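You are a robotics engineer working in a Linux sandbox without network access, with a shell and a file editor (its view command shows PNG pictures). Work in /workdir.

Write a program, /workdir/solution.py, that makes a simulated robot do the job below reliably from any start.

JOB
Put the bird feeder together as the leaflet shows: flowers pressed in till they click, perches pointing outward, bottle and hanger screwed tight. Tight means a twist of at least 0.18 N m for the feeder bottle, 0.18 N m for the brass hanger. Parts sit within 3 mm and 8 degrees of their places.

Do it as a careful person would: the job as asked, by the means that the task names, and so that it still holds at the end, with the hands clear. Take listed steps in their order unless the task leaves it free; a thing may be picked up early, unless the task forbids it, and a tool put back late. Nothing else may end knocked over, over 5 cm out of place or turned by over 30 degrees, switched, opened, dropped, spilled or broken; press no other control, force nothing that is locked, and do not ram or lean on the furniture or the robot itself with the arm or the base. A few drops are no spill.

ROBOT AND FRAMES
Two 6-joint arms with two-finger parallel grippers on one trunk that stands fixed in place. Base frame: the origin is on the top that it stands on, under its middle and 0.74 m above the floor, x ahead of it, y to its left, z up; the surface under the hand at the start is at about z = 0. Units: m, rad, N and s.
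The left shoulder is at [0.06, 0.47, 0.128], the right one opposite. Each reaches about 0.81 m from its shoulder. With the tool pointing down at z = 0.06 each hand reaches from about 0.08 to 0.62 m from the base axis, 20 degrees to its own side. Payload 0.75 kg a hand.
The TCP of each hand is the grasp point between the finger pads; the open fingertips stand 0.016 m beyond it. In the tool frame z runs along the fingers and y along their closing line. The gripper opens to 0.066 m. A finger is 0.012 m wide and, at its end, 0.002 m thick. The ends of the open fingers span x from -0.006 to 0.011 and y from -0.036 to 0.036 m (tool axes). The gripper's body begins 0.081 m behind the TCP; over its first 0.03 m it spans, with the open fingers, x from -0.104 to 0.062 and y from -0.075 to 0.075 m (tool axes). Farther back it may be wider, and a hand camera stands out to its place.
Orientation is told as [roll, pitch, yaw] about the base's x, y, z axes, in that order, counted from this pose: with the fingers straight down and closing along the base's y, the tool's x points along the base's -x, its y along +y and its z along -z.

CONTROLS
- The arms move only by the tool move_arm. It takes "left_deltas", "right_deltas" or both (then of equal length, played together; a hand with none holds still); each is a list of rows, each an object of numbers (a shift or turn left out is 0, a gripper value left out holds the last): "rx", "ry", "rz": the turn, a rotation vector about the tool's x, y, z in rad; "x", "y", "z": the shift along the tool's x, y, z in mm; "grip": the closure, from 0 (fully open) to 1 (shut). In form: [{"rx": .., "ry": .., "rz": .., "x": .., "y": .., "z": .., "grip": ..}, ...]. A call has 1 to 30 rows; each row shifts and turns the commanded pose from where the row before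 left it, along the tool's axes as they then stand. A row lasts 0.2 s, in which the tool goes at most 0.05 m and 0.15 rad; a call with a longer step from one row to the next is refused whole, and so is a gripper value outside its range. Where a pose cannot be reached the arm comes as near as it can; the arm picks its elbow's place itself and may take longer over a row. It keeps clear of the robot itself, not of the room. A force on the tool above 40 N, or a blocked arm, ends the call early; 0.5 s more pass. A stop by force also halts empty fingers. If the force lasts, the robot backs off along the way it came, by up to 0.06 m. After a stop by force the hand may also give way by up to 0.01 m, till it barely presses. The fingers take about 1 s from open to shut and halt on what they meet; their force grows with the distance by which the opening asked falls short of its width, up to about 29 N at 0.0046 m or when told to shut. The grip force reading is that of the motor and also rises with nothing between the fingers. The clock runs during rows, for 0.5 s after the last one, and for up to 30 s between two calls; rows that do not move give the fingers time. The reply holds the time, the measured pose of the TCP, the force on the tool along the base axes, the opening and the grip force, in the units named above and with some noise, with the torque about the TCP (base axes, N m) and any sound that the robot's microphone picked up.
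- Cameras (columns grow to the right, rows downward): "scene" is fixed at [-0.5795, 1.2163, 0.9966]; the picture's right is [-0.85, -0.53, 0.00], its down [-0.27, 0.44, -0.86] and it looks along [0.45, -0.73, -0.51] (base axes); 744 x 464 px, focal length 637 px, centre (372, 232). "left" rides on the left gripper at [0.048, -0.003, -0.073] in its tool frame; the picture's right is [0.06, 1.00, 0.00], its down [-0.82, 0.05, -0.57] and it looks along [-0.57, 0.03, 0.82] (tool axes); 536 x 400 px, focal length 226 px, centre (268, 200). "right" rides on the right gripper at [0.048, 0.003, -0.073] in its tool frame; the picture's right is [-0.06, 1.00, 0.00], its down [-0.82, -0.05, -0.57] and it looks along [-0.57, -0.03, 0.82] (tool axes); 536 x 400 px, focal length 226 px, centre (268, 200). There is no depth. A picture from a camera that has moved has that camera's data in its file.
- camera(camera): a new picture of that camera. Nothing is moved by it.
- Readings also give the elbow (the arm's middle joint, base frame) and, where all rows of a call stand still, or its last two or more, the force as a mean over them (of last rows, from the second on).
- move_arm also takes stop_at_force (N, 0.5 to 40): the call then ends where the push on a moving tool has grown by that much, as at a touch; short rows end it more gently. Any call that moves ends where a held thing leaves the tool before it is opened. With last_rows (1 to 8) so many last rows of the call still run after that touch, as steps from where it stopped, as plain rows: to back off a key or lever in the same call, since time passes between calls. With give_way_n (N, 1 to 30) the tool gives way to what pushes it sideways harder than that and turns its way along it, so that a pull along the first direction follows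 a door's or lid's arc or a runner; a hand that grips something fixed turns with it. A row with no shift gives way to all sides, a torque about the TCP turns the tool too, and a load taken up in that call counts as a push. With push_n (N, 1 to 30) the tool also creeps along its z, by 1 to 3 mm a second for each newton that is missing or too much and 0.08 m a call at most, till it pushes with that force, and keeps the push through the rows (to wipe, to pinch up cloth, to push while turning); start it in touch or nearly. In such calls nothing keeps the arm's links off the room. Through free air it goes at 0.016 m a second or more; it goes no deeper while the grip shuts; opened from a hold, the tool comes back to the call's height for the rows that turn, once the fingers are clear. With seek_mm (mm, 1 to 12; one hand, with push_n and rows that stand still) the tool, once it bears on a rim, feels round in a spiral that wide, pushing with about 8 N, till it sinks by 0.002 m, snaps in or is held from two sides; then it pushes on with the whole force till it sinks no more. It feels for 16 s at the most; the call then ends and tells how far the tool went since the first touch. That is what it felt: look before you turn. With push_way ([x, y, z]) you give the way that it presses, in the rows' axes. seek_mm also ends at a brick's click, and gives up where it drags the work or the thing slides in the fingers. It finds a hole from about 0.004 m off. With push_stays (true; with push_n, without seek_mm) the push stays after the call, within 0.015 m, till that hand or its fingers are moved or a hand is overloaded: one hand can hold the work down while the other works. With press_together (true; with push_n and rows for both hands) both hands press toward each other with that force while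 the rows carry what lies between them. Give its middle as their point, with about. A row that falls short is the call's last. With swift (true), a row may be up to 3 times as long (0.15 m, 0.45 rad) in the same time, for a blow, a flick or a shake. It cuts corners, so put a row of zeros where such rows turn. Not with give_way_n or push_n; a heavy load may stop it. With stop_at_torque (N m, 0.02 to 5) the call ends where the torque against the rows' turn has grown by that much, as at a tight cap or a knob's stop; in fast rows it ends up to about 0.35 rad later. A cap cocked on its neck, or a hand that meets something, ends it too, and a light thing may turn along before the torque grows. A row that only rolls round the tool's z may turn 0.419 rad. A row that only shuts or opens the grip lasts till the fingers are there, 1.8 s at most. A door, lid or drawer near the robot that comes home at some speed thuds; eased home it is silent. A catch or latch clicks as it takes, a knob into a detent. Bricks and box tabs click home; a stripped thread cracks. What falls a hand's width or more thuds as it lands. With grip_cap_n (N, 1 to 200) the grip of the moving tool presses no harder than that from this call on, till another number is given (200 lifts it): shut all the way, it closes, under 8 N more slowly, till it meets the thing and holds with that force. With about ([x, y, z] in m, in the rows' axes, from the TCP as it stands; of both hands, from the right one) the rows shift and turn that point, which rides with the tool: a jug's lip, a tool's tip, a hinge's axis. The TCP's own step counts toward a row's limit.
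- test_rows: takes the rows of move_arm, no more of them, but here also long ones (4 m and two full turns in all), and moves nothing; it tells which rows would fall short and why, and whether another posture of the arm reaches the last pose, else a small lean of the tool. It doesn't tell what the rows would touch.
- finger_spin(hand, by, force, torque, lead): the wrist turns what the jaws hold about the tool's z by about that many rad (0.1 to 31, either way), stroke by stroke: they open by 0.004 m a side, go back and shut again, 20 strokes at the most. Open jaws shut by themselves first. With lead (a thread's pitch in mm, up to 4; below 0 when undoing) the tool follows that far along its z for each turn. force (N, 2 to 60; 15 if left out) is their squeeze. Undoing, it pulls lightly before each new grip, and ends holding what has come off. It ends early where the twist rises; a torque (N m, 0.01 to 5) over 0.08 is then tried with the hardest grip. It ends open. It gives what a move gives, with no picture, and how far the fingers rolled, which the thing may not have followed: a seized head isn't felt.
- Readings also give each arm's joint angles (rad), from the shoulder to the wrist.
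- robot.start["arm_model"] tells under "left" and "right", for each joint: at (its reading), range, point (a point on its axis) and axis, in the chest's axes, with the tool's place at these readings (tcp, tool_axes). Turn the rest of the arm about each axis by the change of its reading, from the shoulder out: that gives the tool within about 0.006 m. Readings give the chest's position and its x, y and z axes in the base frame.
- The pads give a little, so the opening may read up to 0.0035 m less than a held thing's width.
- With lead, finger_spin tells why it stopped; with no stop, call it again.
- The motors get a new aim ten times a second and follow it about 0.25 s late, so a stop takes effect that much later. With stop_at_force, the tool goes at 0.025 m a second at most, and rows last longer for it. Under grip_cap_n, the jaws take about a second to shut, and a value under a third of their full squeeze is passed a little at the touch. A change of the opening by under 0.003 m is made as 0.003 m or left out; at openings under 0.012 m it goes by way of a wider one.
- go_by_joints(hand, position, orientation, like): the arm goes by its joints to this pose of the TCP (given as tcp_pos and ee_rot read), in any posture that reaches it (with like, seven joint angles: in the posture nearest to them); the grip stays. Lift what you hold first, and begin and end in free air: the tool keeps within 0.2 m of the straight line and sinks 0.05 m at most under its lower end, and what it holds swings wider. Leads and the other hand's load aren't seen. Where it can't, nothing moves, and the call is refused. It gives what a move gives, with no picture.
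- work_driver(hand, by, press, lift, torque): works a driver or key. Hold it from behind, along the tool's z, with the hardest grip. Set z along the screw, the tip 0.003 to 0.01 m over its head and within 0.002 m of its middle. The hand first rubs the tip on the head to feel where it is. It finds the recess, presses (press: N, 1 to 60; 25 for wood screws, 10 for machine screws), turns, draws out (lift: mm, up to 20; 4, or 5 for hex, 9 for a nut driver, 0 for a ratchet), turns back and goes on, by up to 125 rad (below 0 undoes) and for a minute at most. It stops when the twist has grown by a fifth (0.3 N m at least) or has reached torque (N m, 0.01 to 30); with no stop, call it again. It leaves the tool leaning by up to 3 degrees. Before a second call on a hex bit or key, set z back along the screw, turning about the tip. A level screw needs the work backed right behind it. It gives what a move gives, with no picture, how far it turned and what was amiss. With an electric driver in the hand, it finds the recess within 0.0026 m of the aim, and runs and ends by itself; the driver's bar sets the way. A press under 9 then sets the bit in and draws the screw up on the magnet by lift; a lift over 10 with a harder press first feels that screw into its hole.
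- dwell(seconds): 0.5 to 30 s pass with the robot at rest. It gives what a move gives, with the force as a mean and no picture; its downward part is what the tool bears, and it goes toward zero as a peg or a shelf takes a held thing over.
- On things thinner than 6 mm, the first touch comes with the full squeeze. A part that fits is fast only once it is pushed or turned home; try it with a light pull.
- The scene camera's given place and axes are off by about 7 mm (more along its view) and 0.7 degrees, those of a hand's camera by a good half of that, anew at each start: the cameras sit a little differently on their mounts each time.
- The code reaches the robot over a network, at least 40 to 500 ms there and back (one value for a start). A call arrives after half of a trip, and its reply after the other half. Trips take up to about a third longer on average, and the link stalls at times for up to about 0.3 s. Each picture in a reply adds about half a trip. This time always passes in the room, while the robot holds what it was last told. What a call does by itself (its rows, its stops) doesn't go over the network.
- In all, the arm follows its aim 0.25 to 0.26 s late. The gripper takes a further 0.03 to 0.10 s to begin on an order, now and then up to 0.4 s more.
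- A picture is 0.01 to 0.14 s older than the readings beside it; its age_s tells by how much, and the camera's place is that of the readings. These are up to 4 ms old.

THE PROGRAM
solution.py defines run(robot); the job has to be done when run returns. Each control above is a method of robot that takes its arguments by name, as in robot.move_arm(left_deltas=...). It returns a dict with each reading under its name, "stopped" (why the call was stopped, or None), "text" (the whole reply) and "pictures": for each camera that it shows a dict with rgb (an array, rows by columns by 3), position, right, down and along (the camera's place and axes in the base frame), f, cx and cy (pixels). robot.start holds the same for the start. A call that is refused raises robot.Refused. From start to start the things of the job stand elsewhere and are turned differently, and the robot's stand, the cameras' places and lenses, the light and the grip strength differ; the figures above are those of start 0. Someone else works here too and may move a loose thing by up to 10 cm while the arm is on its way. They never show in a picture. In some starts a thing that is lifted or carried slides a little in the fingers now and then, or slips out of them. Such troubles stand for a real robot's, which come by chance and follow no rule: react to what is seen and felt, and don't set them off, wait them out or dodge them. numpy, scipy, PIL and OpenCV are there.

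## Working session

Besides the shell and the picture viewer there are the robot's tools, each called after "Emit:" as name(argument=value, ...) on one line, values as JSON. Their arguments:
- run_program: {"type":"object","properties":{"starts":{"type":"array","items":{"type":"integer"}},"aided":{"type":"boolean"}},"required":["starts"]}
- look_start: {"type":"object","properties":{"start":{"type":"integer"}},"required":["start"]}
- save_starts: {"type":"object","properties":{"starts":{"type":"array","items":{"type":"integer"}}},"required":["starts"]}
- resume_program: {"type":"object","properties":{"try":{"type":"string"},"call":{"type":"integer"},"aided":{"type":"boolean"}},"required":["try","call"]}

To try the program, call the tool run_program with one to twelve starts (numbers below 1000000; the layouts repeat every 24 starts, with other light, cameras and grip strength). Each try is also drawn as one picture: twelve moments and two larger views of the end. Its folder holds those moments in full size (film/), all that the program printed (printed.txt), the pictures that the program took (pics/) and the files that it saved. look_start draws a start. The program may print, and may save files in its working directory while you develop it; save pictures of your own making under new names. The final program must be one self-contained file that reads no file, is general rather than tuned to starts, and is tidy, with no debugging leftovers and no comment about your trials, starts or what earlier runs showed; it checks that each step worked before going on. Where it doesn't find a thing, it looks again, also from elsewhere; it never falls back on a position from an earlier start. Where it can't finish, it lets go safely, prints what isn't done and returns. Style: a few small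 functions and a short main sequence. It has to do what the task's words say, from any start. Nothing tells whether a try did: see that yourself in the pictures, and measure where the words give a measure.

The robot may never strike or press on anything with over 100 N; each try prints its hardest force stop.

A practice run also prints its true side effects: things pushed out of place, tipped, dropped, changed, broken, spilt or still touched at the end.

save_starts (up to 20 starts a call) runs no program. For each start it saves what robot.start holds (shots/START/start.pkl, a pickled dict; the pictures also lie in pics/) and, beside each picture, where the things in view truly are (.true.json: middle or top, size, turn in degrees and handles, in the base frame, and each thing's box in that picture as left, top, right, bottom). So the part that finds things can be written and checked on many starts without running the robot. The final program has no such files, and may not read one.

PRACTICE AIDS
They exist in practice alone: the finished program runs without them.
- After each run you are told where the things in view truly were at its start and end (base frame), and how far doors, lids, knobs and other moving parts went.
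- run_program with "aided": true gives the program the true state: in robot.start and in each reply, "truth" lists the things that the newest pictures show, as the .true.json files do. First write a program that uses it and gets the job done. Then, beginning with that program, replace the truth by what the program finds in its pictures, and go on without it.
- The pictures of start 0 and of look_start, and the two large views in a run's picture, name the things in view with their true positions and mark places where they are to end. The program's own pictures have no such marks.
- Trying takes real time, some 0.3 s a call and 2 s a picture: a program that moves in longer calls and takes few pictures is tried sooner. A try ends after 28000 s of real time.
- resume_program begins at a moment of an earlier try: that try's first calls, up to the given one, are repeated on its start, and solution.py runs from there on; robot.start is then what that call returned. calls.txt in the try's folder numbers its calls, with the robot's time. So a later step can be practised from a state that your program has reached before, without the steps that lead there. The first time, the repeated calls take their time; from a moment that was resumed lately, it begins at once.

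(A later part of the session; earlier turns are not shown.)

```bash
cd /workdir && cat src/e_world.py src/f_look.py
```

```text
# ---------------------------------------------------------------- what is on the table

ON_TABLE = (4 * MM, 4 * MM, 1.5 * MM, 2 * DEG, 2 * DEG, 8 * DEG)
STANDING = (6 * MM, 6 * MM, 1 * MM, 0.5 * DEG, 0.5 * DEG, 8 * DEG)
ANYWHERE = (10 * MM, 10 * MM, 10 * MM, 5 * DEG, 5 * DEG, 8 * DEG)
SITE_RADIUS = 0.125                     # the room that the finished feeder needs
POST = lathe((40, 0), (40, 600))
ROBOT = [lathe((55, 0), (55, 45))] + copies(
    pose([(0.06, 0.47, 0), (0.06, -0.47, 0)]), lathe((108, 0), (108, 22)),
    lathe((70, 0), (70, 170)), box((-210, 0), (-75, 75), (0, 75)))
WRIST = [box((-22, 22), (-77, 77), (-108, -60)), box((-38, 63), (-22, 22), (-110, -72)),
         apply(pose((-0.097, 0, -0.089), 25 * DEG * Y), box((0, 60), (-27, 27), (-33, 0))),
         lathe((42, -240), (42, -100), n=8)]


@functools.lru_cache(None)
def hand_points(opening_mm):
    """Points on the hand's surface in the tool's axes; the first 16 are the blades' corners."""
    (blade, root), (blade2, root2) = (finger(side, opening_mm * MM) for side in (1, -1))
    tips = skin([blade, blade2], 4 * MM)
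    return np.vstack([blade, blade2, tips[tips[:, 2] > 0],
                      skin([blade, blade2, root, root2], 13 * MM), skin(WRIST, 22 * MM)])


class Relief:
    """The height of everything on the table, on a millimetre grid, widened by a margin."""
    CORNER = np.array([-0.25, -0.85])

    def __init__(self, pieces, margin_mm):
        heights = np.zeros((1700, 1200), np.float32)
        for piece in sorted(pieces, key=lambda piece: piece[:, 2].max()):
            cells = np.round((piece[:, :2] - self.CORNER) / MM).astype(np.int32)
            cv2.fillConvexPoly(heights, cv2.convexHull(cells), float(piece[:, 2].max()))
        size = (2 * margin_mm + 1,) * 2
        self.heights = cv2.dilate(heights, cv2.getStructuringElement(cv2.MORPH_ELLIPSE, size))

    def cells(self, points):
        cells = ((points[..., :2] - self.CORNER) / MM + 0.5).astype(int)
        return cells[..., 1].clip(0, 1699), cells[..., 0].clip(0, 1199)

    def under(self, points):
        return self.heights[self.cells(points)]

    def room(self, points):
        """Level distances of points from the nearest thing."""
        free = (self.heights == 0).astype(np.uint8)
        return cv2.distanceTransform(free, cv2.DIST_L2, 5)[self.cells(points)] * MM

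    def clearance(self, points):
        return (points[..., 2] - self.under(points)).min(-1)

    def arm_clearance(self, arm, q, points):
        """How far the forearm and some points that ride with the tool stay above things.

        The farther a point is from the fingertips, the more headroom it is given.
        """
        elbow, wrist, tool = (arm.base @ T for T in chain(q))
        forearm = np.linspace(elbow[..., :3, 3], wrist[..., :3, 3], 9, axis=-2)[..., 3:, :]
        forearm = np.concatenate([forearm + 0.03 * (side - Z) for side in (X, -X, Y, -Y)], -2)
        riding = apply(tool, points) - np.outer(0.06 * np.maximum(0.01 - points[:, 2], 0), Z)
        return np.minimum(self.clearance(riding), self.clearance(forearm))


class Part:
    """A part's pose, with the support of the edges that gave it (0: a mere guess)."""

    def __init__(self, kind, T, support=0):
        self.kind, self.T, self.support = kind, T, support
        self.votes = 0      # how much the colours in all pictures speak for it

    @property
    def place(self):
        return apply(self.T, self.kind.centre)

    @property
    def body(self):
        return self.kind.pieces, self.T


def colour_within(picture, kind, T):
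    """How well each pixel where a part should show has the part's colour."""
    return picture.colour(kind.colour)[picture.silhouette(kind.pieces, T) > picture.hidden]


def merit(fit, kind):
    """How strongly colour and edges speak for a fit; 0 if they do not."""
    colour = colour_within(fit.picture, kind, fit.T)
    if fit.quality < 0.42 or not len(colour) or colour.mean() < 1 - 0.7 * fit.quality:
        return 0
    return max((colour - 0.4).sum() * fit.quality, 0)


def slide_onto(picture, kind, T, votes):
    """Shift a pose level with the table to where its silhouette collects the most votes."""
    mask = picture.silhouette(kind.pieces, T)
    x, y, w, h = cv2.boundingRect(mask)
    if min(w, h) < 3:
        return 0, T
    slack = int(0.5 * max(w, h))
    window = cv2.getRectSubPix(votes, (w + 2 * slack, h + 2 * slack),
                               (x + (w - 1) / 2, y + (h - 1) / 2))
    scores = cv2.matchTemplate(window, mask[y:y + h, x:x + w].astype(np.float32), cv2.TM_CCORR)
    _, score, _, best = cv2.minMaxLoc(scores)
    centre = apply(T, kind.centre)
    pixel = picture.project(centre)[0] + best - slack
    return score, pose(picture.on_level(pixel, centre[2]) - centre) @ T


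def recognise(picture, kind, place, floors=(0,), spread=ON_TABLE, likely=None):
    """The best fit of a part that lies near a place; a likely pose is given a head start."""
    votes = (2 * picture.colour(kind.colour) - 1) * (picture.hidden == 0)
    guesses = []
    for floor in floors:
        for rest in kind.rests:
            poses = raised(kind.grounded(kind.headings(rest, 48 if kind is DISH else 24), place), floor)
            slid = [slide_onto(picture, kind, T, votes) for T in poses]
            guesses += sorted(slid, key=lambda guess: -guess[0])[:2]
    guesses = [T for score, T in sorted(guesses, key=lambda guess: -guess[0])[:5] if score > 0]
    if likely is not None and norm(apply(likely, kind.centre) - place) < kind.radius:
        guesses.append(likely)
    fits = []
    for T in guesses:
        size = kind.radius * picture.f / picture.project(kind.centre, T)[1]
        fit = Fit(picture, kind, T, spread, max(size / 4, 5))
        fit.merit = merit(fit, kind) * (1.12 if T is likely else 1)
        fits += [fit] if fit.merit else []
    return max(fits, key=lambda fit: fit.merit, default=None)


def blobs(picture, kind):
    """Places on the table where a patch of a part's colour and rough size shows."""
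    mask = ((picture.colour(kind.colour) > 0.5) > picture.hidden).astype(np.uint8)
    mask = cv2.morphologyEx(mask, cv2.MORPH_CLOSE, np.ones((3, 3)))
    n, labels, stats, middles = cv2.connectedComponentsWithStats(mask)
    for label in range(1, n):
        place = picture.on_level(middles[label], 0.015)
        scale = picture.project(place)[1] / picture.f / kind.radius
        if (0.2 < stats[label, cv2.CC_STAT_AREA] * scale ** 2 < 9
                and 0 < place[0] < 0.75 and abs(place[1]) < 0.68):
            brightness = np.median(picture.colour("brightness")[labels == label])
            if kind.brightness[0] < brightness < kind.brightness[1]:
                yield place


def find_holders(pictures):
    """The wooden boards, from a map of the table pieced together from pictures."""
    x, y = np.meshgrid(np.arange(0, 0.65, 0.003), np.arange(-0.65, 0.65, 0.003))
    points = np.dstack([x, y, np.full(x.shape, 0.017)])
    votes = np.zeros(x.shape)
    for picture in pictures:
        pixels = picture.project(points)[0]
        votes += (sample(picture.colour("wood"), pixels) - 0.4) * (sample(picture.hidden, pixels) == 0)
    wood = cv2.morphologyEx((votes > 0).astype(np.uint8), cv2.MORPH_CLOSE, np.ones((5, 5)))
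    n, labels = cv2.connectedComponents(cv2.morphologyEx(wood, cv2.MORPH_OPEN, np.ones((11, 11))))
    for label in range(1, n):
        frame = cv2.minAreaRect(points[labels == label][:, :2].astype(np.float32))
        if 0.07 < min(frame[1]) and max(frame[1]) < 0.25:
            yield np.array([(x, y, z) for x, y in cv2.boxPoints(frame) for z in (0, 0.018)])


def find_leaflet(pictures):
    """The leaflet, which leans back from its lower edge, as a row of boxes."""
    x, y, yaw = np.mgrid[0.35:0.8:0.01, -0.4:0.4:0.02, -0.5:0.51:0.07].reshape(3, -1)
    poses = pose(np.c_[x, y, 0 * x], np.outer(yaw, Z))
    across = np.linspace(-0.2, 0.2, 7)
    sheet = [(0.45 * up, side, 0.89 * up) for up in (0.008, 0.025, 0.06) for side in across]
    beside = [(-gap, side, 0) for gap in (0.008, 0.025) for side in across]
    beside += [(0.45 * up, side, 0.89 * up) for up in (0.008, 0.025, 0.06) for side in (-0.225, 0.225)]
    signs = np.r_[np.ones(len(sheet)), -np.ones(len(beside))]
    votes = np.zeros(len(poses))
    for picture in pictures:
        paper = (picture.colour("white") - picture.colour("table") + 1) * (picture.hidden == 0)
        paper = paper + picture.hidden - 1
        votes += sample(paper, picture.project(np.array(sheet + beside), poses)[0]) @ signs
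    steps = [box((x - 15, 215), (-225, 225), (0, min(2 * x + 30, 280))) for x in range(0, 140, 15)]
    return copies([poses[votes.argmax()]], *steps)


class World:
    """The two arms and all that is known of the table."""

    def __init__(self, robot):
        self.robot = robot
        self.arms = [Arm(robot, "left"), Arm(robot, "right")]
        self.arms[0].other, self.arms[1].other = self.arms[::-1]
        self.holders, self.leaflet = [], []
        self.dish = None
        self.site = None    # where the feeder is to be built
        self.loose = []     # parts on the table or in a hand
        self.fitted = []    # (kind, pose on the dish) of the parts that are in their places
        self.setbacks = 0   # in the present step; each one makes the hands look from elsewhere

    def feeder(self):
        """The parts that are on the dish."""
        return [Part(kind, self.dish.T @ T) for kind, T in self.fitted]

    def relief(self, margin_mm, *leave_out, post=True):
        parts = list(self.loose)
        if self.dish and self.dish not in leave_out:
            parts += [self.dish] + self.feeder()
        pieces = ROBOT + [POST] * post + self.holders + self.leaflet
        for part in parts:
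            if part not in leave_out:
                pieces += copies([part.T], *part.kind.pieces)
        return Relief(pieces, margin_mm)

    def lacks(self, kind):
        """How many parts of a kind the feeder still lacks."""
        return kind.count - [fitted for fitted, _ in self.fitted].count(kind)

    def see_dish(self, picture):
        """Fit the dish and what is on it where it is thought to be, or else wherever it shows."""
        def refined(T):
            level = pose(T[:3, 3] * (1, 1, 0), np.arctan2(T[1, 0], T[0, 0]) * Z)
            reach = 24 if picture.eye[2, 3] < 0.16 else 12
            return Fit(picture, DISH, level, STANDING, reach, riders=self.fitted)

        picture = picture.without([part.body for part in self.loose])
        fits = [refined(self.dish.T)] if self.dish else []
        if not fits or fits[0].quality < 0.35:
            rough = [recognise(picture, DISH, place, spread=ANYWHERE) for place in blobs(picture, DISH)]
            fits += [refined(fit.T @ quarter) if self.dish else fit
                     for fit in rough if fit for quarter in turned(Z, around(4))]
        fits = [fit for fit in fits if fit.quality > 0.3 and fit.support > 60]
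        return max(fits, key=lambda fit: fit.support, default=None)

    def track(self, picture, part):
        """Check a loose part against a picture: True if seen, False if gone, None if unclear."""
        kind = part.kind
        pixels, depth = picture.project(kind.skin, part.T)
        if depth.min() < 0.02 or picture.shows(pixels).mean() < 0.45:
            return None
        fit = Fit(picture, kind, part.T, ON_TABLE, max(0.007 * picture.f / depth.mean(), 5))
        if merit(fit, kind):
            if fit.support > 0.7 * part.support:
                part.T, part.support = fit.T, fit.support
            return True
        return False if colour_within(picture, kind, part.T).mean() < 0.45 else None

    def search(self, picture, kind, likely):
        """Fits of the parts of a kind that show in a picture and are not known yet."""
        known = self.loose + self.feeder() + ([self.dish] if kind is BOTTLE else [])
        fixed = ROBOT + [POST] + self.leaflet
        picture = picture.without([part.body for part in known] + [(fixed, UPRIGHT)])
        relief = Relief(self.holders + copies([self.dish.T], DISH.pieces[0]), 5)
        for place in blobs(picture, kind):
            floors = {0, float(relief.under(place))}
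            for _ in range(kind.count):
                fit = recognise(picture, kind, place, floors, likely=likely)
                if not fit or fit.support < 15:
                    break
                yield fit
                picture = picture.without([(kind.pieces, fit.T)])

    def update(self, pictures, sought=None):
        """Bring the loose parts up to date with some pictures; gives the newly found ones."""
        held = [arm.held.part for arm in self.arms if arm.held]
        for picture in pictures:
            self.loose = [part for part in self.loose
                          if part in held or self.track(picture, part) is not False]
        known = list(self.loose)
        for kind in filter(self.lacks, LOOSE):
            # From above, a perch looks the same upside down, so its known pose is preferred.
            likely = sought.T if sought and sought.kind is kind is PERCH else None
            fits = [fit for picture in pictures for fit in self.search(picture, kind, likely)]
            found = [Part(kind, fit.T, fit.support) for fit in sorted(fits, key=lambda fit: -fit.merit)]
            parts = [part for part in self.loose if part.kind is kind]
            for picture, part in itertools.product(pictures, parts + found):
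                colour = colour_within(picture, kind, part.T)
                part.votes += (colour - 0.4).sum() / (len(colour) + 200)
            for new in found:
                rivals = [part for part in parts + found if norm(part.place - new.place) < kind.radius]
                if not any(part in parts or 0.65 * part.votes > abs(new.votes) for part in rivals):
                    parts.append(new)
            parts.sort(key=lambda part: (part not in held, -part.votes))
            self.loose = [part for part in self.loose if part.kind is not kind]
            self.loose += parts[:self.lacks(kind)]
        return [part for part in self.loose if part not in known]

    def renew(self, picture, part):
        """Forget a loose part and find it afresh in a picture; None if it does not show."""
        self.loose = [other for other in self.loose if other is not part]
        found = [new for new in self.update([picture], part) if new.kind is part.kind]
        return min(found, key=lambda new: norm(new.place - part.place), default=None)


# ---------------------------------------------------------------- moving about and looking

SWEEP_SHIFTS = (0, 0.04, -0.04, 0.02)


def riding_points(arm):
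    """Points on the hand and on what it holds, in the tool's axes."""
    points = hand_points(round(arm.opening / MM))
    if arm.held:
        points = np.vstack([points, apply(arm.held.T, arm.held.part.kind.skin)])
    return points


def route(arm, relief, goal):
    """Joint path to a pose: up, across as low as is clear, and down."""
    start, points, routes = arm.tool, riding_points(arm), []
    for level in min(start[2, 3], goal[2, 3]) + np.arange(0, 0.4, 0.02):
        legs = []
        for T in (start, goal):
            rise = max(level - T[2, 3], 0)
            lifts = np.linspace(0, rise, int(rise / 0.025 + 1.99))
            q = arm.inverse(pose(np.outer(lifts, Z)) @ T)[0]
            legs.append(q.clip(LOWEST + arm.offset - 0.03, HIGHEST + arm.offset + 0.03))
        n = int(np.abs(legs[1][-1] - legs[0][-1]).max() / 0.03) + 2
        across = np.linspace(legs[0][-1], legs[1][-1], n)
        clearance = relief.arm_clearance(arm, across, points).min()
        pace = 3 if arm.held else 4
        routes.append((min(clearance, 0.02), -level,
                       np.vstack([legs[0][1:], across[pace:-1:pace], legs[1][::-1]])))
        if clearance > 0.02:
            break
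    return max(routes, key=lambda route: route[:2])[2]


def travel(world, arm, goal):
    """Take a hand to a pose in free air; an idle other hand in its way goes home first."""
    other = arm.other
    if not (other.held or other.bracing) and other.miss(other.home) > 0.05:
        go(world, other, other.home)
    go(world, arm, goal)


def go(world, arm, goal):
    relief = world.relief(10, arm.held and arm.held.part, post=False)
    for lift in (0.01, 0.03, 0.03):
        if not arm.aim_known:
            arm.jump(arm.inverse(raised(arm.tool, lift))[0])
        arm.trim *= 0.5
        path = route(arm, relief, goal)
        if arm.follow(path) and arm.miss(arm.forward(path[-1])) < 0.02:
            return
        arm.aim_known = False
    raise Setback(f"the {arm.name} arm is blocked on its way")


def viewpoints(world, arm, point, distance, headroom):
    """Free tool poses from which a point shows ahead of the fingers, with their joint angles."""
    leans = pose(turn=[(0, 0, 0)] + [(lean * np.cos(a), lean * np.sin(a), 0)
                                     for lean in (15 * DEG, 30 * DEG, 45 * DEG) for a in around(8)])
    turns = (leans[:, None] @ turned(Z, around(16)) @ DOWN).reshape(-1, 4, 4)
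    sight = np.array([-np.sin(16 * DEG), 0, np.cos(16 * DEG)])
    poses = pose(point) @ turns @ pose(-arm.mount[:3, 3] - distance * sight)
    q, room = arm.inverse(poses)
    slant = np.arccos(np.clip(-turns[:, 2, :3] @ sight, -1, 1))
    free = (room > 0.1) & (slant < 45 * DEG) & (np.abs(q[:, 3]) < 1.3)
    free[free] = world.relief(20).arm_clearance(arm, q[free], hand_points(66)) > headroom
    return poses[free], q[free], slant[free]


def look_at(world, point, distance, nth=0, arms=None):
    """A picture of a point, from the best place or from the nth of some other good ones."""
    choices = []
    for farther in (0, 0.05, 0.12):
        for arm in arms or [arm for arm in world.arms if not arm.held]:
            for T, q, slant in zip(*viewpoints(world, arm, point, distance + farther, 0.03)):
                choices.append((3 * slant + 0.15 * np.abs(q - arm.q).sum() + 20 * farther, arm, T))
    if not choices:
        raise Setback("there is no place to look from")
    choices.sort(key=lambda choice: choice[0])
    _, arm, T = choices[(11 * nth + 7 * world.setbacks) % len(choices)]
    arm.grip(WIDEST)
    travel(world, arm, T)
    return arm.picture()


def sweep(world, shift=0.0):
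    """Pictures of the whole table from above."""
    pictures = []
    for arm in world.arms:
        arm.grip(WIDEST)
        side = np.sign(arm.base[1, 3]) * (0.25 + shift)
        for x, pitch in ((0.06, 0), (0.19, 0), (0.32, 0), (0.4, 8), (0.42, 24)):
            travel(world, arm, pose((x + shift, side, 0.31), -pitch * DEG * Y) @ DOWN)
            pictures.append(arm.picture())
    return pictures


def calibrate(world, pictures):
    """Find joint offsets and camera mounts that make pictures agree on the dish; gives those."""
    def assume(x):
        for arm, values in zip(world.arms, x[:24].reshape(2, 12)):
            arm.offset, arm.mount = values[:6], arm.given_mount @ pose(values[6:9], values[9:])
        world.dish.T = pose(x[24:27], x[27] * Z)

    def errors(x, sightings):
        assume(x)
        rows = []
        for arm, reading, seen, weights in sightings:
            miss = inv(arm.forward(reading + arm.offset) @ arm.mount @ seen) @ world.dish.T
            row = weights @ np.r_[miss[:3, 3], rotvec(miss)]
            rows.append(row / (1 + row @ row / 25) ** 0.25)
        return np.concatenate(rows + [x / usual])

    usual = np.r_[([0.012, 0.008, 0.008, 0.05, 0.015, 0.07] + [0.003] * 3 + [0.005] * 3) * 2,
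                  10, 10, 0.0005, 100]
    blur = np.diag([0.15 * MM] * 3 + [0.0015] * 3) ** 2
    x = np.r_[np.zeros(24), world.dish.T[:3, 3], np.arctan2(*world.dish.T[1::-1, 0])]
    for reach in (24, 12, 8):
        sightings = []
        for picture in pictures:
            fit = Fit(picture, DISH, world.dish.T, ANYWHERE, reach, world.dish.T)
            if fit.quality > 0.45 and fit.support > 80:
                doubt = 0.3 * inv(fit.information + np.eye(6)) + blur
                sightings.append((picture.arm, picture.reading, picture.view @ fit.T,
                                  np.linalg.cholesky(inv(doubt)).T))
        x = least_squares(errors, x, args=(sightings,), x_scale=0.01, max_nfev=15).x
        assume(x)
        for picture in pictures:
            picture.place()
    fits = [Fit(picture, DISH, world.dish.T, ANYWHERE, 8, world.dish.T) for picture in pictures]
    return [fit.picture for fit in fits
            if fit.quality > 0.45 and norm((fit.T - world.dish.T)[:3, 3]) < 4 * MM]


def dish_views(world, arm, n):
    """Pictures of the dish from postures that differ as much as they can."""
    poses, q, _ = map(np.concatenate, zip(*[
        viewpoints(world, arm, world.dish.place, distance, 0.08) for distance in (0.2, 0.25, 0.3)]))
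    chosen = [np.argmin(norm(q - np.median(q, axis=0), axis=1))]
    while len(chosen) < n:
        chosen.append(norm((q[:, None] - q[chosen]) * (2, 1, 1, 1, 1.5, 0.5), axis=2).min(1).argmax())
    for i in sorted(chosen, key=lambda i: q[i, 5]):
        travel(world, arm, poses[i])
        yield arm.picture()


def survey(world):
    """Find the dish, calibrate both arms on it, and find all else."""
    world.dish = None
    pictures = sweep(world, SWEEP_SHIFTS[world.setbacks % len(SWEEP_SHIFTS)])
    fits = list(filter(None, [world.see_dish(picture) for picture in pictures]))
    if not fits:
        raise Setback("the dish is not to be seen")
    world.dish = Part(DISH, max(fits, key=lambda fit: fit.support).T)
    world.leaflet = find_leaflet(pictures)
    calibrate(world, pictures)
    views = [view for arm in world.arms for view in dish_views(world, arm, 7)]
    if len(set(views) - set(calibrate(world, pictures + views))) > 2:
        raise Setback("the pictures do not agree on where the dish is")
    world.leaflet = find_leaflet(pictures + views)
    world.holders = list(find_holders(pictures + views))
    world.update(pictures + views)


def find_dish(world):
    """Look for the dish where it was last seen, then from farther off, then everywhere."""
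    def pictures():
        for nth, distance in enumerate((0.22, 0.3, 0.3)):
            yield look_at(world, world.dish.place, distance, nth)
        yield from sweep(world)

    for picture in pictures():
        if fit := world.see_dish(picture):
            world.dish.T = fit.T
            return picture
    raise Setback("the dish is not to be seen")


def inspect(world, part):
    """Find a loose part anew from close by; None if it is no longer near its place."""
    for nth, farther in enumerate((0, 0.12, 0)):
        place = part.place
        picture = look_at(world, place, 0.13 + 1.5 * part.kind.radius + farther, nth)
        part = world.renew(picture, part) or part
        if part in world.loose and not farther and norm(part.place - place) < 0.04:
            break
    return part if part in world.loose else None


def find(world, kind):
    """The loose part of a kind that is easiest to pick up, just seen from close by."""
    for shift in SWEEP_SHIFTS:
        for _ in range(kind.count + 1):
            parts = [part for part in world.loose if part.kind is kind]
            if parts:
                part = min(parts, key=lambda part: (
                    norm(part.place - world.dish.place) > SITE_RADIUS,
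                    min(effort(world, part, part.T[None]).min(), 9)))
                if part := inspect(world, part):
                    return part
        find_dish(world)
        world.update(sweep(world, shift))
    raise Trouble(f"no {kind.name} is to be found")
```

```bash
cd /workdir && cat src/g_plan.py src/h_handle.py
```

```text
# ---------------------------------------------------------------- planning

BACKED_OFF = pose(-0.04 * Z)            # the hand comes and leaves along its fingers
SIGHT = np.array([-0.47, 0, 0.88])      # from the camera to the fingertips, in the tool's axes
REGRASP = 3.0                           # the cost of putting a part down on its way


def effort(world, part, poses):
    """How awkward it is to hold a part at some poses, by [pose, spin, arm, grasp]."""
    choices = part.kind.grasps
    tools = (poses[:, None] @ part.kind.spins)[:, :, None] @ np.array([g.T for g in choices])
    i, s, k = np.nonzero((tilt(tools) > 118 * DEG) & (np.abs(tools[..., 2, 1]) < 0.45))
    costs, tools = np.full(tools.shape[:2] + (2, len(choices)), np.inf), tools[i, s, k]
    openings = np.array([round(grasp.opening / MM) for grasp in choices])[k]
    basic = (np.array([grasp.cost for grasp in choices])[k] + (np.pi - tilt(tools)) ** 2
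             + np.arccos(np.clip(-tools[:, 2, :3] @ SIGHT, -1, 1)) ** 2 + 6 * tools[:, 2, 1] ** 2)
    tight, loose = world.relief(2, part), world.relief(7, part)
    for (j, arm), opening in itertools.product(enumerate(world.arms), set(openings)):
        for n in np.array_split(np.flatnonzero(openings == opening), len(tools) // 400 + 1):
            q, room = arm.inverse(np.array([tools[n], tools[n] @ BACKED_OFF, raised(tools[n], 0.03)]))
            within = room.min(0) > 0.04
            n, q, room = n[within], q[:2, within], room.min(0)[within]
            if len(n):
                hits, cramped = (relief.arm_clearance(arm, q, hand_points(opening)).min(0) < -1.5 * MM
                                 for relief in (tight, loose))
                cost = basic[n] + ramp(room, 0.35, 0) + 1.5 * cramped + 0.2 * q[0, :, 3] ** 2
                costs[i[n], s[n], j, k[n]] = np.where(hits, np.inf, cost)
    return costs


def table_grid(step):
    x, y = np.mgrid[0.1:0.5:step, -0.5:0.51:step].reshape(2, -1)
    return np.c_[x, y, 0 * x]


def reaches(world, places):
    """Level distances of places from the two shoulders."""
    return np.array([norm((places - arm.base[:3, 3])[..., :2], axis=-1) for arm in world.arms])


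def put_downs(world, part, stands):
    """Poses on free spots all over the table."""
    kind, grid, poses = part.kind, table_grid(0.015), []
    grid = grid[reaches(world, grid).min(0) < 0.52]
    room = np.minimum(world.relief(0, part).room(grid), norm(grid - world.site, axis=1) - SITE_RADIUS)
    for stand in stands:
        footing = norm(((kind.corners - kind.centre) @ stand[:3, :3].T)[:, :2], axis=1).max()
        spots = grid[room >= min(footing + 0.025, np.sort(room)[-60])]
        chosen = [spots[norm(spots - part.place, axis=1).argmin()]]
        while len(chosen) < 24:
            chosen.append(spots[norm(spots[:, None] - chosen, axis=2).min(1).argmax()])
        poses += [kind.grounded(kind.headings(stand, 12), spot) for spot in chosen]
    return np.concatenate(poses)


def plan(world, part, goals, fitting):
    """The next move that brings a part toward one of some goal poses.

    Gives the arm, the grasp, the pose to bring it to and the number of that goal, or None
    where the part first has to be put down and gripped anew.
    """
    def carrying(poses):
        return 1.5 * norm(poses[:, :3, 3] - part.place, axis=1)[:, None, None, None]

    kind = part.kind
    takes = effort(world, part, part.T[None])[0]
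    take = takes.min(0)
    unfit = [0 if grasp.fits or not fitting else np.inf for grasp in kind.grasps]
    poses, costs = goals, 2 * effort(world, part, goals) + unfit + carrying(goals)
    if take.min() < np.inf and (take + costs).min() > take.min() + costs.min() + REGRASP:
        stops = put_downs(world, part, kind.stands)
        there = effort(world, part, stops) + carrying(stops)
        onward = costs.min((0, 1))
        for _ in range(2):
            through = there + REGRASP + (there + onward).min((1, 2, 3), keepdims=True)
            onward = np.minimum(onward, through.min((0, 1)))
        poses, costs = np.concatenate([goals, stops]), np.concatenate([costs, through])
    if (take + costs).min() == np.inf:
        raise Blocked(f"there is no way to move the {kind.name}")
    i, s, j, k = np.unravel_index((take + costs).argmin(), costs.shape)
    part.T = part.T @ kind.spins[takes[:, j, k].argmin()]
    return world.arms[j], kind.grasps[k], poses[i] @ kind.spins[s], i if i < len(goals) else None


def choose_site(world):
    """A place where both arms can work on the feeder, and the parts that lie in the way."""
    sites = table_grid(0.01)
    sites = sites[sites[:, 0] > 0.195]
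    far = reaches(world, sites)
    room = Relief(ROBOT + world.holders + world.leaflet, 0).room(sites)
    cost = (100 * np.maximum(far.min(0) - 0.49, 0) + 30 * np.maximum(far.max(0) - 0.515, 0)
            + 300 * np.maximum(0.105 - room, 0) + 10 * np.maximum(0.23 - sites[:, 0], 0))
    overlaps = np.array([norm((sites[:, None] - apply(part.T, part.kind.skin))[..., :2], axis=-1)
                         .min(1) < SITE_RADIUS for part in world.loose]).reshape(-1, len(sites))
    best = np.argmin(cost + overlaps.sum(0))
    return sites[best], [part for part, overlap in zip(world.loose, overlaps[:, best]) if overlap]


# ---------------------------------------------------------------- picking and placing

SLID = (0.7 * MM, 1.5 * MM, 3 * MM, 0.5 * DEG, 0.5 * DEG, 3 * DEG)
SWUNG = (3 * MM, 1.5 * MM, 3 * MM, 2 * DEG, 10 * DEG, 3 * DEG)


class Held:
    """A part in a hand, with its pose in the tool's axes and the opening at which it is held."""

    def __init__(self, part, T, width):
        self.part, self.T, self.width = part, T, width
        self.origin = part.T


def pick(world, arm, part, grasp):
    """Grip a part on the table, after a last look at it."""
    arm.grip(grasp.opening)
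    travel(world, arm, part.T @ grasp.T @ BACKED_OFF)
    planned, picture = part.place, arm.picture()
    fit = Fit(picture, part.kind, part.T, ON_TABLE, 18)
    if not merit(fit, part.kind) or norm(apply(fit.T, part.kind.centre) - planned) > 0.012:
        world.renew(picture, part)
        raise Setback(f"the {part.kind.name} is not where it was")
    part.T = fit.T
    goal = part.T @ grasp.T
    arm.glide(goal @ pose(-0.016 * Z), 0.008)
    arm.settle(goal @ pose(-0.016 * Z), 1.5 * MM, 2 * MM, 3)
    arm.glide(goal, 0.005)
    arm.settle(goal, 2 * MM, 1.2 * MM, 2)
    in_hand = inv(arm.tool) @ part.T
    in_hand[1, 3] -= (in_hand @ grasp.T)[1, 3]
    if arm.miss(goal) < 0.007:
        arm.grip(0, part.kind.squeeze)
    say('pick', part.kind.name, arm.name, 'miss', (inv(goal) @ arm.tool)[:3, 3] * 1000, 'q', round(fit.quality, 2), 'open', arm.opening, arm.reply[arm.name + '_grasp_force'])
    if not -0.006 < arm.opening - grasp.width < 0.003:
        release(arm, grasp.opening)
        raise Setback(f"the {part.kind.name} was not gripped as meant")
    arm.held = Held(part, in_hand, arm.opening)
    arm.glide(raised(arm.tool, 0.015), 0.005)


def release(arm, opening=None):
    """Open the fingers and draw them back."""
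    arm.held = None
    arm.grip(opening or min(arm.opening + 2 * GAP, WIDEST))
    arm.glide(arm.tool @ BACKED_OFF)


def see_held(arm):
    """A picture, from which the held part's pose in the fingers is renewed."""
    held, picture = arm.held, arm.picture()
    kind = held.part.kind
    slid, swung = (Fit(picture, kind, picture.tool @ held.T, spread, 18, picture.tool @ pose(PAD))
                   for spread in (SLID, SWUNG))
    fit = swung if swung.support > 1.13 * slid.support else slid
    change = inv(pose(PAD)) @ inv(picture.tool) @ fit.T @ inv(held.T) @ pose(PAD)
    say('held', kind.name, change[:3, 3] * 1000, rotvec(change) / DEG, 'q', round(fit.quality, 2), round(slid.support), round(swung.support), 'open', arm.opening)
    if fit.quality > 0.3:
        held.T = inv(picture.tool) @ fit.T
    held.part.T = picture.tool @ held.T
    return picture


def put_down(world, arm, T):
    """Stand the held part on the table at a pose."""
    part = arm.held.part
    travel(world, arm, raised(T, 0.02) @ inv(arm.held.T))
    see_held(arm)
    arm.glide(raised(T, 0.008) @ inv(arm.held.T), 0.006)
    arm.glide(raised(T, -0.002) @ inv(arm.held.T), 0.003)
    say('put', (inv(T) @ arm.tool @ arm.held.T)[:3, 3] * 1000, arm.reply[arm.name + '_ft_force'])
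    part.T = T
    release(arm)


def watch_dish(world, picture):
    """Renew the dish's pose from a picture that must show it."""
    fit = world.see_dish(picture)
    if not fit:
        raise Setback("the dish is not where it was")
    say('dish', (inv(world.dish.T) @ fit.T)[:3, 3] * 1000, rotvec(inv(world.dish.T) @ fit.T) / DEG, round(fit.quality, 2), round(fit.support))
    world.dish.T = fit.T


def line_up(world, arm, seat, height, aside=0.0):
    """Hold the part at a height over its seat, after a look from a little higher and aside."""
    def goal():
        return world.dish.T @ raised(seat, height) @ inv(arm.held.T)

    for _ in range(3):
        toward_camera = goal()[:3, 0] * (1, 1, 0)
        travel(world, arm, pose(0.006 * Z - aside * toward_camera / norm(toward_camera)) @ goal())
        watch_dish(world, see_held(arm))
        if arm.miss(goal()) < 0.015 + aside:
            arm.glide(goal(), 0.004 + aside / 8)
            arm.settle(goal(), 0.7 * MM)
            say('lined', (inv(goal() @ arm.held.T) @ arm.tool @ arm.held.T)[:3, 3] * 1000)
            return
    raise Setback(f"the {arm.held.part.kind.name} could not be lined up")
```

```bash
cd /workdir && cat src/i_fit.py src/j_job.py dev/wrap.py dev/pr.py dev/pk.py mk.sh
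```

```text
# ---------------------------------------------------------------- putting parts on the dish

STROKE = 2.8            # the wrist rolls between plus and minus this angle
TIGHT = 0.32            # the twist to reach: 0.18 N m, the wrist's own friction and a margin
SEATED = (1.5 * MM, 1.5 * MM, 4 * MM, 2 * DEG, 2 * DEG, 4 * DEG)


def lower(world, arm, seat, height):
    arm.glide(world.dish.T @ raised(seat, height) @ inv(arm.held.T), 0.002)
    say('lower', height, (inv(world.dish.T @ seat) @ arm.tool @ arm.held.T)[:3, 3] * 1000, arm.reply[arm.name + '_ft_force'])


def height_over(world, arm, seat):
    """How far the held part is above its seat, as a picture shows it."""
    if fit := world.see_dish(see_held(arm)):
        world.dish.T = fit.T
    m = inv(world.dish.T @ seat) @ arm.held.part.T
    say('over', m[:3, 3] * 1000, rotvec(m) / DEG, fit and round(fit.quality, 2))
    return (inv(world.dish.T @ seat) @ arm.held.part.T)[2, 3]


def press_in(world, arm, seat):
    """Press the held flower into its port till it clicks."""
    for _ in range(4):
        line_up(world, arm, seat, 0.014)
        arm.heard = ""
        lower(world, arm, seat, 0.004)
        arm.push(25, seek_mm=4)
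        if not arm.heard and height_over(world, arm, seat) < 0.007:
            arm.push(30, rows=8)
        if "snap" in arm.heard or height_over(world, arm, seat) < 0.003:
            return
        arm.glide(raised(arm.tool, 0.012))
    raise Setback("the flower does not click in")


def set_in(world, arm, seat, rim, force, aside=0.0):
    """Set the held part into or over its mate, whose rim it meets at a height above its seat."""
    for _ in range(4):
        line_up(world, arm, seat, rim + 0.005, aside)
        lower(world, arm, seat, rim - 0.006)
        arm.push(force, rows=int(rim / 0.003) + 4)
        height = height_over(world, arm, seat)
        if height > 0.005:
            arm.push(force, seek_mm=4)
            height = height_over(world, arm, seat)
        if height < 0.005:
            return
        arm.glide(raised(arm.tool, 0.012))
    raise Setback(f"the {arm.held.part.kind.name} does not go down to its seat")


def over_axis(world, arm, height):
    """The upright tool pose at a height on the feeder's axis, with the wrist rolled as it is."""
    q = arm.inverse(world.dish.T @ pose(height * Z) @ DOWN)[0]
    return arm.forward(np.r_[q[:5], arm.q[5]])


def stroke(world, arm):
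    """Turn the gripped part forward, bearing down on it lightly; False if it resists."""
    height = (inv(world.dish.T) @ arm.tool)[2, 3]
    arm.glide(over_axis(world, arm, height - 0.003), rest=False)
    free = arm.roll(STROKE, stop_at_torque=0.12)
    st(arm, 'stroke')
    return free and arm.twist < 0.16


def start_thread(world, arm, seat, squeeze, aside):
    """Set the held part on its thread and give it a first turn."""
    for _ in range(3):
        line_up(world, arm, seat, 0.015, aside)
        arm.grip(0, squeeze)
        lower(world, arm, seat, 0.005)
        arm.roll(-STROKE)
        before = height_over(world, arm, seat)
        if stroke(world, arm) and height_over(world, arm, seat) < max(before - 0.001, 0.008):
            return
        arm.roll(-STROKE)
        arm.grip(0)
        arm.glide(raised(arm.tool, 0.012))
    raise Setback(f"the thread of the {arm.held.part.kind.name} does not take")


def regrip(world, arm, height, opening, squeeze):
    """Let go of the part on the feeder's axis, roll back and grip it again at a height."""
    arm.grip(opening)
    if arm.other.reply[arm.other.name + "_ft_force"][2] < 6:
        hold_down(world, arm.other)
    if fit := world.see_dish(arm.picture()):
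        say('dish', (inv(world.dish.T) @ fit.T)[:3, 3] * 1000, rotvec(inv(world.dish.T) @ fit.T) / DEG, round(fit.quality, 2), round(fit.support))
        world.dish.T = fit.T
    goal = over_axis(world, arm, height)
    if not arm.aim_known:
        arm.jump(arm.inverse(goal)[0])
    arm.glide(goal)
    arm.settle(goal, tries=3)
    say('regrip miss', (inv(goal) @ arm.tool)[:3, 3] * 1000)
    arm.roll(-STROKE)
    arm.grip(0, squeeze)
    st(arm, 'regripped')


def tighten(arm):
    """Turn on by small steps with the hardest grip; True once the twist shows the part tight."""
    arm.grip(0)
    for step in range(8):
        say('twist', round(arm.twist, 3), round(arm.reading[5], 3))
        if arm.twist > TIGHT:
            return True
        arm.roll(arm.aim[5] + (TIGHT + 0.06 - arm.twist) * (0.07 + 0.02 * step))
    return False


def screw_on(world, arm, seat, squeeze, aside=0.0):
    """Screw the held part down to its seat, stroke by stroke, and tighten it."""
    start_thread(world, arm, seat, squeeze, aside)
    part, arm.held = arm.held.part, None
    grasp = part.kind.grasps[0]
    for turns in range(1, 9):
        still_to_go = max(0.010 - 0.0035 * turns, 0.001)
        part.T = world.dish.T @ raised(seat, still_to_go)
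        regrip(world, arm, (seat @ grasp.T)[2, 3] + still_to_go, grasp.opening, squeeze)
        if abs(arm.opening - grasp.width) > 0.005:
            continue
        if not stroke(world, arm) and tighten(arm):
            return
    release(arm)
    raise Trouble(f"the {part.kind.name} does not get tight")


def hold_down(world, arm):
    outward = (arm.tool - world.dish.T)[:3, 3] * (1, 1, 0)
    arm.push(13, 0.45 * outward / norm(outward) - Z, push_stays=True)


def brace(world, arm):
    """Hold the dish down with the spread fingertips of a hand."""
    for _ in range(3):
        spots = world.dish.T @ turned(Z, around(4)) @ pose((0.053, 0, 0.025))
        own_side = 4 * spots[:, 1, 0] * np.sign(arm.base[1, 3])
        costs = effort(world, Part(BRACE, None), spots)[:, 0, world.arms.index(arm)] - own_side[:, None]
        costs[own_side < 1] = np.inf
        if costs.min() == np.inf:
            raise Setback("the dish cannot be held down where it stands")
        i, k = np.unravel_index(costs.argmin(), costs.shape)
        spot = inv(world.dish.T) @ spots[i] @ BRACE.grasps[k].T
        arm.grip(BRACE.grasps[k].opening)
        travel(world, arm, raised(world.dish.T @ spot, 0.035))
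        watch_dish(world, arm.picture())
        if arm.miss(raised(world.dish.T @ spot, 0.035)) < 0.012:
            arm.bracing = True
            arm.glide(world.dish.T @ spot, 0.006)
            hold_down(world, arm)
            say('brace', i, k, costs[i, k], (inv(spots[i]) @ arm.tool @ inv(BRACE.grasps[k].T))[:3, 3] * 1000, arm.reply[arm.name + '_ft_force'])
            return
    raise Setback("the dish does not stay in its place")


def unbrace(world):
    """If a hand holds the dish down, send the other one home and then lift it."""
    for arm in world.arms:
        if arm.bracing:
            go(world, arm.other, arm.other.home)
            arm.jump(arm.inverse(raised(arm.tool, 0.03))[0])
            arm.bracing = False


def park(world, arm):
    """Take a held part to the arm's own side, low over the table."""
    T = arm.tool
    T[:2, 3] = 0.28, 0.3 * np.sign(arm.base[1, 3])
    clearance = world.relief(10, arm.held.part).clearance(apply(T, riding_points(arm)))
    if abs(arm.tool[1, 3] - T[1, 3]) > 0.08:
        travel(world, arm, raised(T, 0.025 - clearance))
    see_held(arm)


def in_place(world, picture, kind, seat):
    """Whether a picture shows a fitted part on its seat; None if it does not tell."""
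    dish = world.see_dish(picture)
    if not dish:
        return None
    world.dish.T, T = dish.T, dish.T @ seat
    fit = Fit(picture, kind, T, SEATED, 8, T)
    colour = colour_within(picture, kind, T)
    say('in place', kind.name, (inv(T) @ fit.T)[:3, 3] * 1000, rotvec(inv(T) @ fit.T) / DEG, round(fit.quality, 2), round(fit.support), 'colour', len(colour) and colour.mean().round(2), 'dish', round(dish.quality, 2))
    if fit.quality > 0.35:
        return bool(norm((fit.T - T)[:3, 3]) < 4 * MM)
    return False if len(colour) and colour.mean() < 0.25 else None


def confirm(world, arm, part, seat):
    """Count a released part as fitted, unless pictures from several sides speak against it."""
    world.loose.remove(part)
    world.fitted.append((part.kind, seat))
    verdicts = [in_place(world, arm.picture(), part.kind, seat)]
    unbrace(world)
    for nth in range(3):
        if not any(verdicts):
            picture = look_at(world, apply(world.dish.T @ seat, part.kind.centre), 0.2, nth)
            verdicts.append(in_place(world, picture, part.kind, seat))
    if not any(verdicts) and verdicts.count(False) >= 2:
        world.fitted.pop()
        world.loose.append(Part(part.kind, world.dish.T @ seat))
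        raise Setback(f"the {part.kind.name} did not stay in its place")


# ---------------------------------------------------------------- the job

SEATS = {       # in the leaflet's order
    FLOWER: raised(PORTS, 26.2 * MM),
    PERCH: raised(SOCKETS, 11.6 * MM),
    SEAL: pose([25 * MM * Z]),
    BOTTLE: pose([32.5 * MM * Z]),
    MOAT: pose([158.8 * MM * Z]),
    HANGER: pose(180 * MM * Z, np.outer(around(12), Z)),
}
FASTEN = {
    FLOWER: press_in,
    PERCH: functools.partial(set_in, rim=0.013, force=10),
    SEAL: functools.partial(set_in, rim=0.019, force=3),
    BOTTLE: functools.partial(screw_on, squeeze=11),
    MOAT: functools.partial(set_in, rim=0.031, force=5, aside=0.042),
    HANGER: functools.partial(screw_on, squeeze=20, aside=0.03),
}


def move(world, part, goals):
    """Move a part on the table toward one of some poses."""
    arm, grasp, T, _ = plan(world, part, goals, False)
    say('move', part.kind.name, part.place * 1000, arm.name, '->', T[:3, 3] * 1000)
    pick(world, arm, part, grasp)
    put_down(world, arm, T)


def put_aside(world, part):
    if part := inspect(world, part):
        move(world, part, put_downs(world, part, [part.T]))


def position_dish(world):
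    """Bring the dish to where both arms can work on it, clearing that place first."""
    for _ in range(10):
        world.site, in_the_way = choose_site(world)
        say('site', world.site * 1000, [p.kind.name for p in in_the_way])
        if in_the_way:
            put_aside(world, in_the_way[0])
            continue
        world.update([find_dish(world)])
        if norm((world.dish.place - world.site)[:2]) < 0.01:
            return
        move(world, world.dish, pose(world.site) @ turned(Z, around(12)))
    raise Setback("the dish could not be brought within reach")


def fetch(world, kind):
    """Take a part of a kind in a grip that serves to fit it; gives the arm and the seat."""
    taken = [T[:3, 3] for fitted, T in world.fitted if fitted is kind]
    seats = np.array([T for T in SEATS[kind] if all(norm(T[:3, 3] - place) > 0.01 for place in taken)])
    for _ in range(6):
        part = find(world, kind)
        arm, grasp, T, final = plan(world, part, world.dish.T @ seats, True)
        say('plan', kind.name, part.place * 1000, round(tilt(part.T) / DEG), arm.name, 'tilts', round(180 - tilt(part.T @ grasp.T) / DEG), round(180 - tilt(T @ grasp.T) / DEG), final, T[:3, 3] * 1000)
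        pick(world, arm, part, grasp)
        if final is not None:
            return arm, inv(world.dish.T) @ T
        put_down(world, arm, T)
    raise Setback(f"the {kind.name} could not be got into the right grip")


def mount(world, kind):
    """Add one part of a kind to the feeder."""
    place = world.dish.place
    astray = norm((place - world.site)[:2]) > 0.025 or reaches(world, place).min() > 0.502
    if astray and world.lacks(BOTTLE):
        position_dish(world)
    arm, seat = fetch(world, kind)
    part = arm.held.part
    if kind in (BOTTLE, MOAT, HANGER):
        park(world, arm)
        brace(world, arm.other)
    FASTEN[kind](world, arm, seat)
    release(arm)
    confirm(world, arm, part, seat)


def free_hands(world):
    """Leave the dish alone, and put what is held back where it was taken from."""
    unbrace(world)
    for arm in world.arms:
        if arm.held:
            put_down(world, arm, arm.held.origin)


def recover(world):
    """Free the hands, and find the dish and any part that has got lost."""
    free_hands(world)
    picture = find_dish(world)
    world.loose = [part for part in world.loose if part.support]
    world.update([picture])
    if len(world.loose) < sum(map(world.lacks, LOOSE)):
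        world.update(sweep(world))


def persist(world, step, *args):
    """Do a step, with some more tries after setbacks."""
    for world.setbacks in range(7):
        try:
            if world.setbacks and step is not survey:
                recover(world)
            return step(world, *args)
        except Setback as setback:
            print("Setback:", setback)
            say('SETBACK', setback)
    raise Trouble("there were too many setbacks")


def withdraw(world):
    """Let go safely and take both hands clear."""
    for _ in range(3):
        try:
            free_hands(world)
            for arm in sorted(world.arms, key=lambda arm: arm.miss(arm.home), reverse=True):
                go(world, arm, arm.home)
            return
        except (Trouble, world.robot.Refused) as trouble:
            print("While withdrawing:", trouble)


def run(robot):
    world = World(robot)
    try:
        for arm in world.arms:
            arm.jump(arm.inverse(arm.home)[0])
        persist(world, survey)
        persist(world, position_dish)
        for kind in SEATS:
            while world.lacks(kind):
                checkpoint(kind.name + str(kind.count - world.lacks(kind)), world)
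                persist(world, mount, kind)
        print("The feeder is put together.")
    except (Trouble, robot.Refused) as trouble:
        lacking = [f"{world.lacks(kind)} x {kind.name}" for kind in SEATS if world.lacks(kind)]
        print(f"Stopped, as {trouble}. Not fitted: {', '.join(lacking)}.")
        say('TROUBLE', trouble)
    withdraw(world)


# ================= development wrapper =================
import pickle as _pk, time as _time, traceback as _tb
np.set_printoptions(precision=2, suppress=True, linewidth=250)
_OUT = open('out.txt', 'w'); _LOG = []
def say(*a): print('#%d' % (len(_LOG) + _BASE[0]), *a, file=_OUT, flush=True)
class _Rec:
    def __init__(s, r): s._r = r; s.start = r.start; s.Refused = r.Refused; s.t = r.start['t']
    def __getattr__(s, n):
        f = getattr(s._r, n)
        def g(**k):
            try: d = f(**k)
            except s.Refused as e:
                _LOG.append((n, k, 'refused: %s' % e)); say('REFUSED', n, e); raise
            _LOG.append((n, k, d)); s.t = d.get('t', s.t)
            for l in d.get('text', '').split('\n'):
                if n != 'camera' and not l.startswith(('t:', 'left_', 'right_', 'chest', 'left joints', 'right joints', 'stops so far', 'stopped')): say('   TEXT', n, l)
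            if d.get('stopped'): say('STOP', n, d['stopped'])
            return d
        return g
def _dump(robot):
    def pack(d):
        if not isinstance(d, dict) or not d.get('pictures'): return d
        return {**d, 'pictures': {k: {**p, 'rgb': cv2.imencode('.png', np.ascontiguousarray(p['rgb']))[1]} for k, p in d['pictures'].items()}}
    _pk.dump((pack(robot.start), [(n, k, pack(d)) for n, k, d in _LOG]), open('rec.pkl', 'wb')); _pk.dump((_BASE[0], _FITS), open('fits.pkl', 'wb'))
class _Pick(_pk.Pickler):
    def persistent_id(s, o):
        if isinstance(o, _Rec): return ('robot',)
        if isinstance(o, Kind): return ('g', o.name.upper())
        if isinstance(o, type) and globals().get(o.__name__) is o: return ('g', o.__name__)
def checkpoint(name, *state):
    _Pick(open('ck_%s.pkl' % name, 'wb')).dump((len(_LOG) + _BASE[0], state)); say('CHECKPOINT', name, len(_LOG) + _BASE[0])
_BASE = [0]
def restore(robot, path):
    u = _pk.Unpickler(open('/workdir/runs/' + path, 'rb')); u.persistent_load = lambda p: robot if p[0] == 'robot' else globals()[p[1]]
    _BASE[0], state = u.load(); return state
_FITS = []
_pi, _fi = Picture.__init__, Fit.__init__
def _pinit(s, *a): _pi(s, *a); s.number = len(_LOG) + _BASE[0]
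def _finit(s, picture, kind, *a, **k):
    _fi(s, picture, kind, *a, **k)
    if s.quality > .3: _FITS.append((picture.number, kind.name, np.float32(picture.view @ s.T), s.quality, s.support))
Picture.__init__, Fit.__init__ = _pinit, _finit
_run = globals().get('run')
def run(robot):
    r = _Rec(robot); t0 = _time.process_time()
    try: globals().get('probe', _run)(r)
    except Exception: say(_tb.format_exc()); print(_tb.format_exc()[-600:])
    finally:
        _dump(robot); print('calls', len(_LOG), 'pics', sum(c[0] == 'camera' for c in _LOG), 't', r.t, 'cpu', round(_time.process_time() - t0), 'MB', __import__('resource').getrusage(0).ru_maxrss // 1000)
def side_view(w, arm, point, dist=0.10, lean=58):
    from scipy.spatial import cKDTree
    o = w.arms[arm is w.arms[0]]; e, wr, t = (o.base @ T for T in chain(o.q))
    tree = cKDTree(np.vstack([apply(t, hand_points(66)), np.linspace(e[:3,3], wr[:3,3], 20)])); d = point - arm.base[:3, 3]; c = []; rel = w.relief(10)
    for off in np.arange(-1.2, 1.21, .15):
        for dd in (dist, dist + .03, dist + .06):
            T = pose(point, (np.arctan2(d[1], d[0]) + off) * Z) @ turned(Y, -lean * DEG) @ DOWN @ pose(-dd * Z); far = T @ pose(-.1 * Z)
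            gap = min(tree.query(apply(U, hand_points(66)))[0].min() for U in (T, far))
            if min(arm.inverse(T)[1], arm.inverse(far)[1]) > .05 and gap > .03 and rel.arm_clearance(arm, arm.inverse(T)[0], hand_points(66)) > .01: c.append((dd - min(gap, .06) * .5, T, far))
    _, T, far = min(c, key=lambda x: x[0]); arm.grip(WIDEST); go(w, arm, far); arm.glide(T); return arm.picture()
def st(arm, tag):
    say(tag, arm.tool[:3, 3] * 1000, 'q5', round(arm.reading[5], 3), 'F', arm.reply[arm.name + '_ft_force'], 'twist', round(arm.twist, 3), 'open', arm.opening, arm.reply[arm.name + '_grasp_force'], 'brace', arm.reply[arm.other.name + '_ft_force'])
RESUME = open('/workdir/dev/resume.txt').read().strip()
def probe(robot):
    if robot.start['t'] < 1: return _run(robot)
    world, = restore(robot, RESUME)
    for arm in world.arms: arm.robot = robot
    try:
        for kind in SEATS:
            while world.lacks(kind):
                checkpoint(kind.name + str(kind.count - world.lacks(kind)), world)
                persist(world, mount, kind)
        print("The feeder is put together.")
    except (Trouble, robot.Refused) as trouble:
        say('TROUBLE', trouble)
    withdraw(world)
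def probe(robot):
    w = World(robot); log = []
    truth = [np.array(t['centre']) for t in robot.start['truth']]
    for arm in w.arms: arm.jump(arm.inverse(arm.home)[0])
    arm = w.arms[1]; arm.grip(0, 200)
    spot = np.array(SPOT); rad = (spot - arm.base[:3, 3]) * (1, 1, 0); rad /= norm(rad); tan = np.cross(Z, rad)
    az = np.arctan2(rad[1], rad[0])
    for axis, lean in ((tan, 0), (tan, -35), (rad, 35), (tan, 15)):
        T = pose(spot, axis * lean * DEG) @ turned(Z, az) @ DOWN @ pose(-0.0164 * Z)
        arm.jump(arm.inverse(raised(T, 0.08))[0]); arm.glide(raised(T, 0.02)); arm.glide(raised(T, 0.008), 0.003)
        def rec(tag):
            r = arm.reply; log.append((tag, arm.aim.copy(), arm.reading.copy(), np.r_[r['right_ft_force'], r['right_torque']], arm.jacobian()))
            say(tag, (arm.forward(arm.aim) - arm.tool)[:3, 3] * 1000, arm.tool[:3, 3] * 1000, (arm.aim - arm.reading) * 1000, r['right_ft_force'], r['right_torque'])
        for i in range(16):
            if not arm.play([arm.joints_read(raised(arm.forward(arm.aim), -0.003))] * 2): break
            rec(lean)
            if arm.reply['right_ft_force'][2] > 24 and arm.forward(arm.aim)[2, 3] < arm.tool[2, 3] - 0.002 : break
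        if arm.aim_known and lean == 0:
            A = arm.forward(arm.aim)
            for d in (tan * 4, tan * 8, -tan * 8, tan * 0, rad * 6, -rad * 6):
                arm.play([arm.joints_read(pose(d * MM) @ A)] * 2); rec('side')
        arm.jump(arm.inverse(raised(arm.tool, 0.08))[0])
    _pk.dump(log, open('k.pkl', 'wb'))
#!/bin/bash
# mk.sh [probe...]: solution.py = sources + development wrapper
cd /workdir; cat src/*.py dev/wrap.py "$@" > solution.py; python -m py_compile solution.py
```

```bash
cd /workdir && sed -i '/truth = /d' dev/pk.py && sed -i '1i SPOT = (0.265, -0.115, 0)' dev/pk.py && ./mk.sh dev/pk.py
```

```text
(no output)
```

Emit:
run_program(starts=[0], aided=true)

```text
start 0: the program ran to its end; ended at 81 s after 58 calls; force stops 0; side effects: none; picture: runs/021_start0/film.png
truly, at the start (base frame, m): feeder dish middle [0.391, -0.032, 0.022], turned 87.0 degrees; black perch middle [0.173, -0.101, 0.008], turned -60.0 degrees; black perch middle [0.284, -0.468, 0.008], turned -101.0 degrees; black perch middle [0.497, -0.359, 0.008], turned -51.0 degrees; white seal middle [0.378, 0.235, 0.005], turned -176.0 degrees; green ant moat middle [0.401, 0.117, 0.011], turned 24.0 degrees; yellow flower middle [0.218, 0.056, 0.013], turned 154.0 degrees; yellow flower middle [0.251, -0.002, 0.013], turned 140.0 degrees; yellow flower middle [0.324, 0.301, 0.013], turned 66.0 degrees; yellow flower middle [0.263, 0.15, 0.013], turned -31.0 degrees; feeder bottle middle [0.41, 0.36, 0.029], turned 89.0 degrees; brass hanger middle [0.494, -0.238, 0.009], turned -93.0 degrees; perch holder middle [0.33, -0.235, 0.009], turned -90.0 degrees; flower holder middle [0.207, 0.198, 0.008], turned -68.0 degrees; leaflet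 middle [0.698, 0.086, 0.133], turned -77.0 degrees
truly, at the end (base frame, m): feeder dish middle [0.391, -0.032, 0.022], turned 87.0 degrees; black perch middle [0.173, -0.101, 0.008], turned -60.0 degrees; black perch middle [0.284, -0.468, 0.008], turned -101.0 degrees; white seal middle [0.378, 0.235, 0.005], turned -176.0 degrees; green ant moat middle [0.401, 0.117, 0.011], turned 24.0 degrees; yellow flower middle [0.218, 0.056, 0.013], turned 154.0 degrees; yellow flower middle [0.251, -0.002, 0.013], turned 140.0 degrees; yellow flower middle [0.324, 0.301, 0.013], turned 66.0 degrees; yellow flower middle [0.263, 0.15, 0.013], turned -31.0 degrees; feeder bottle middle [0.41, 0.36, 0.029], turned 89.0 degrees; brass hanger middle [0.494, -0.238, 0.009], turned -93.0 degrees; perch holder middle [0.33, -0.236, 0.009], turned -89.0 degrees; flower holder middle [0.207, 0.198, 0.008], turned -68.0 degrees
calls 58 pics 0 t 80.9 cpu 0 MB 105
```

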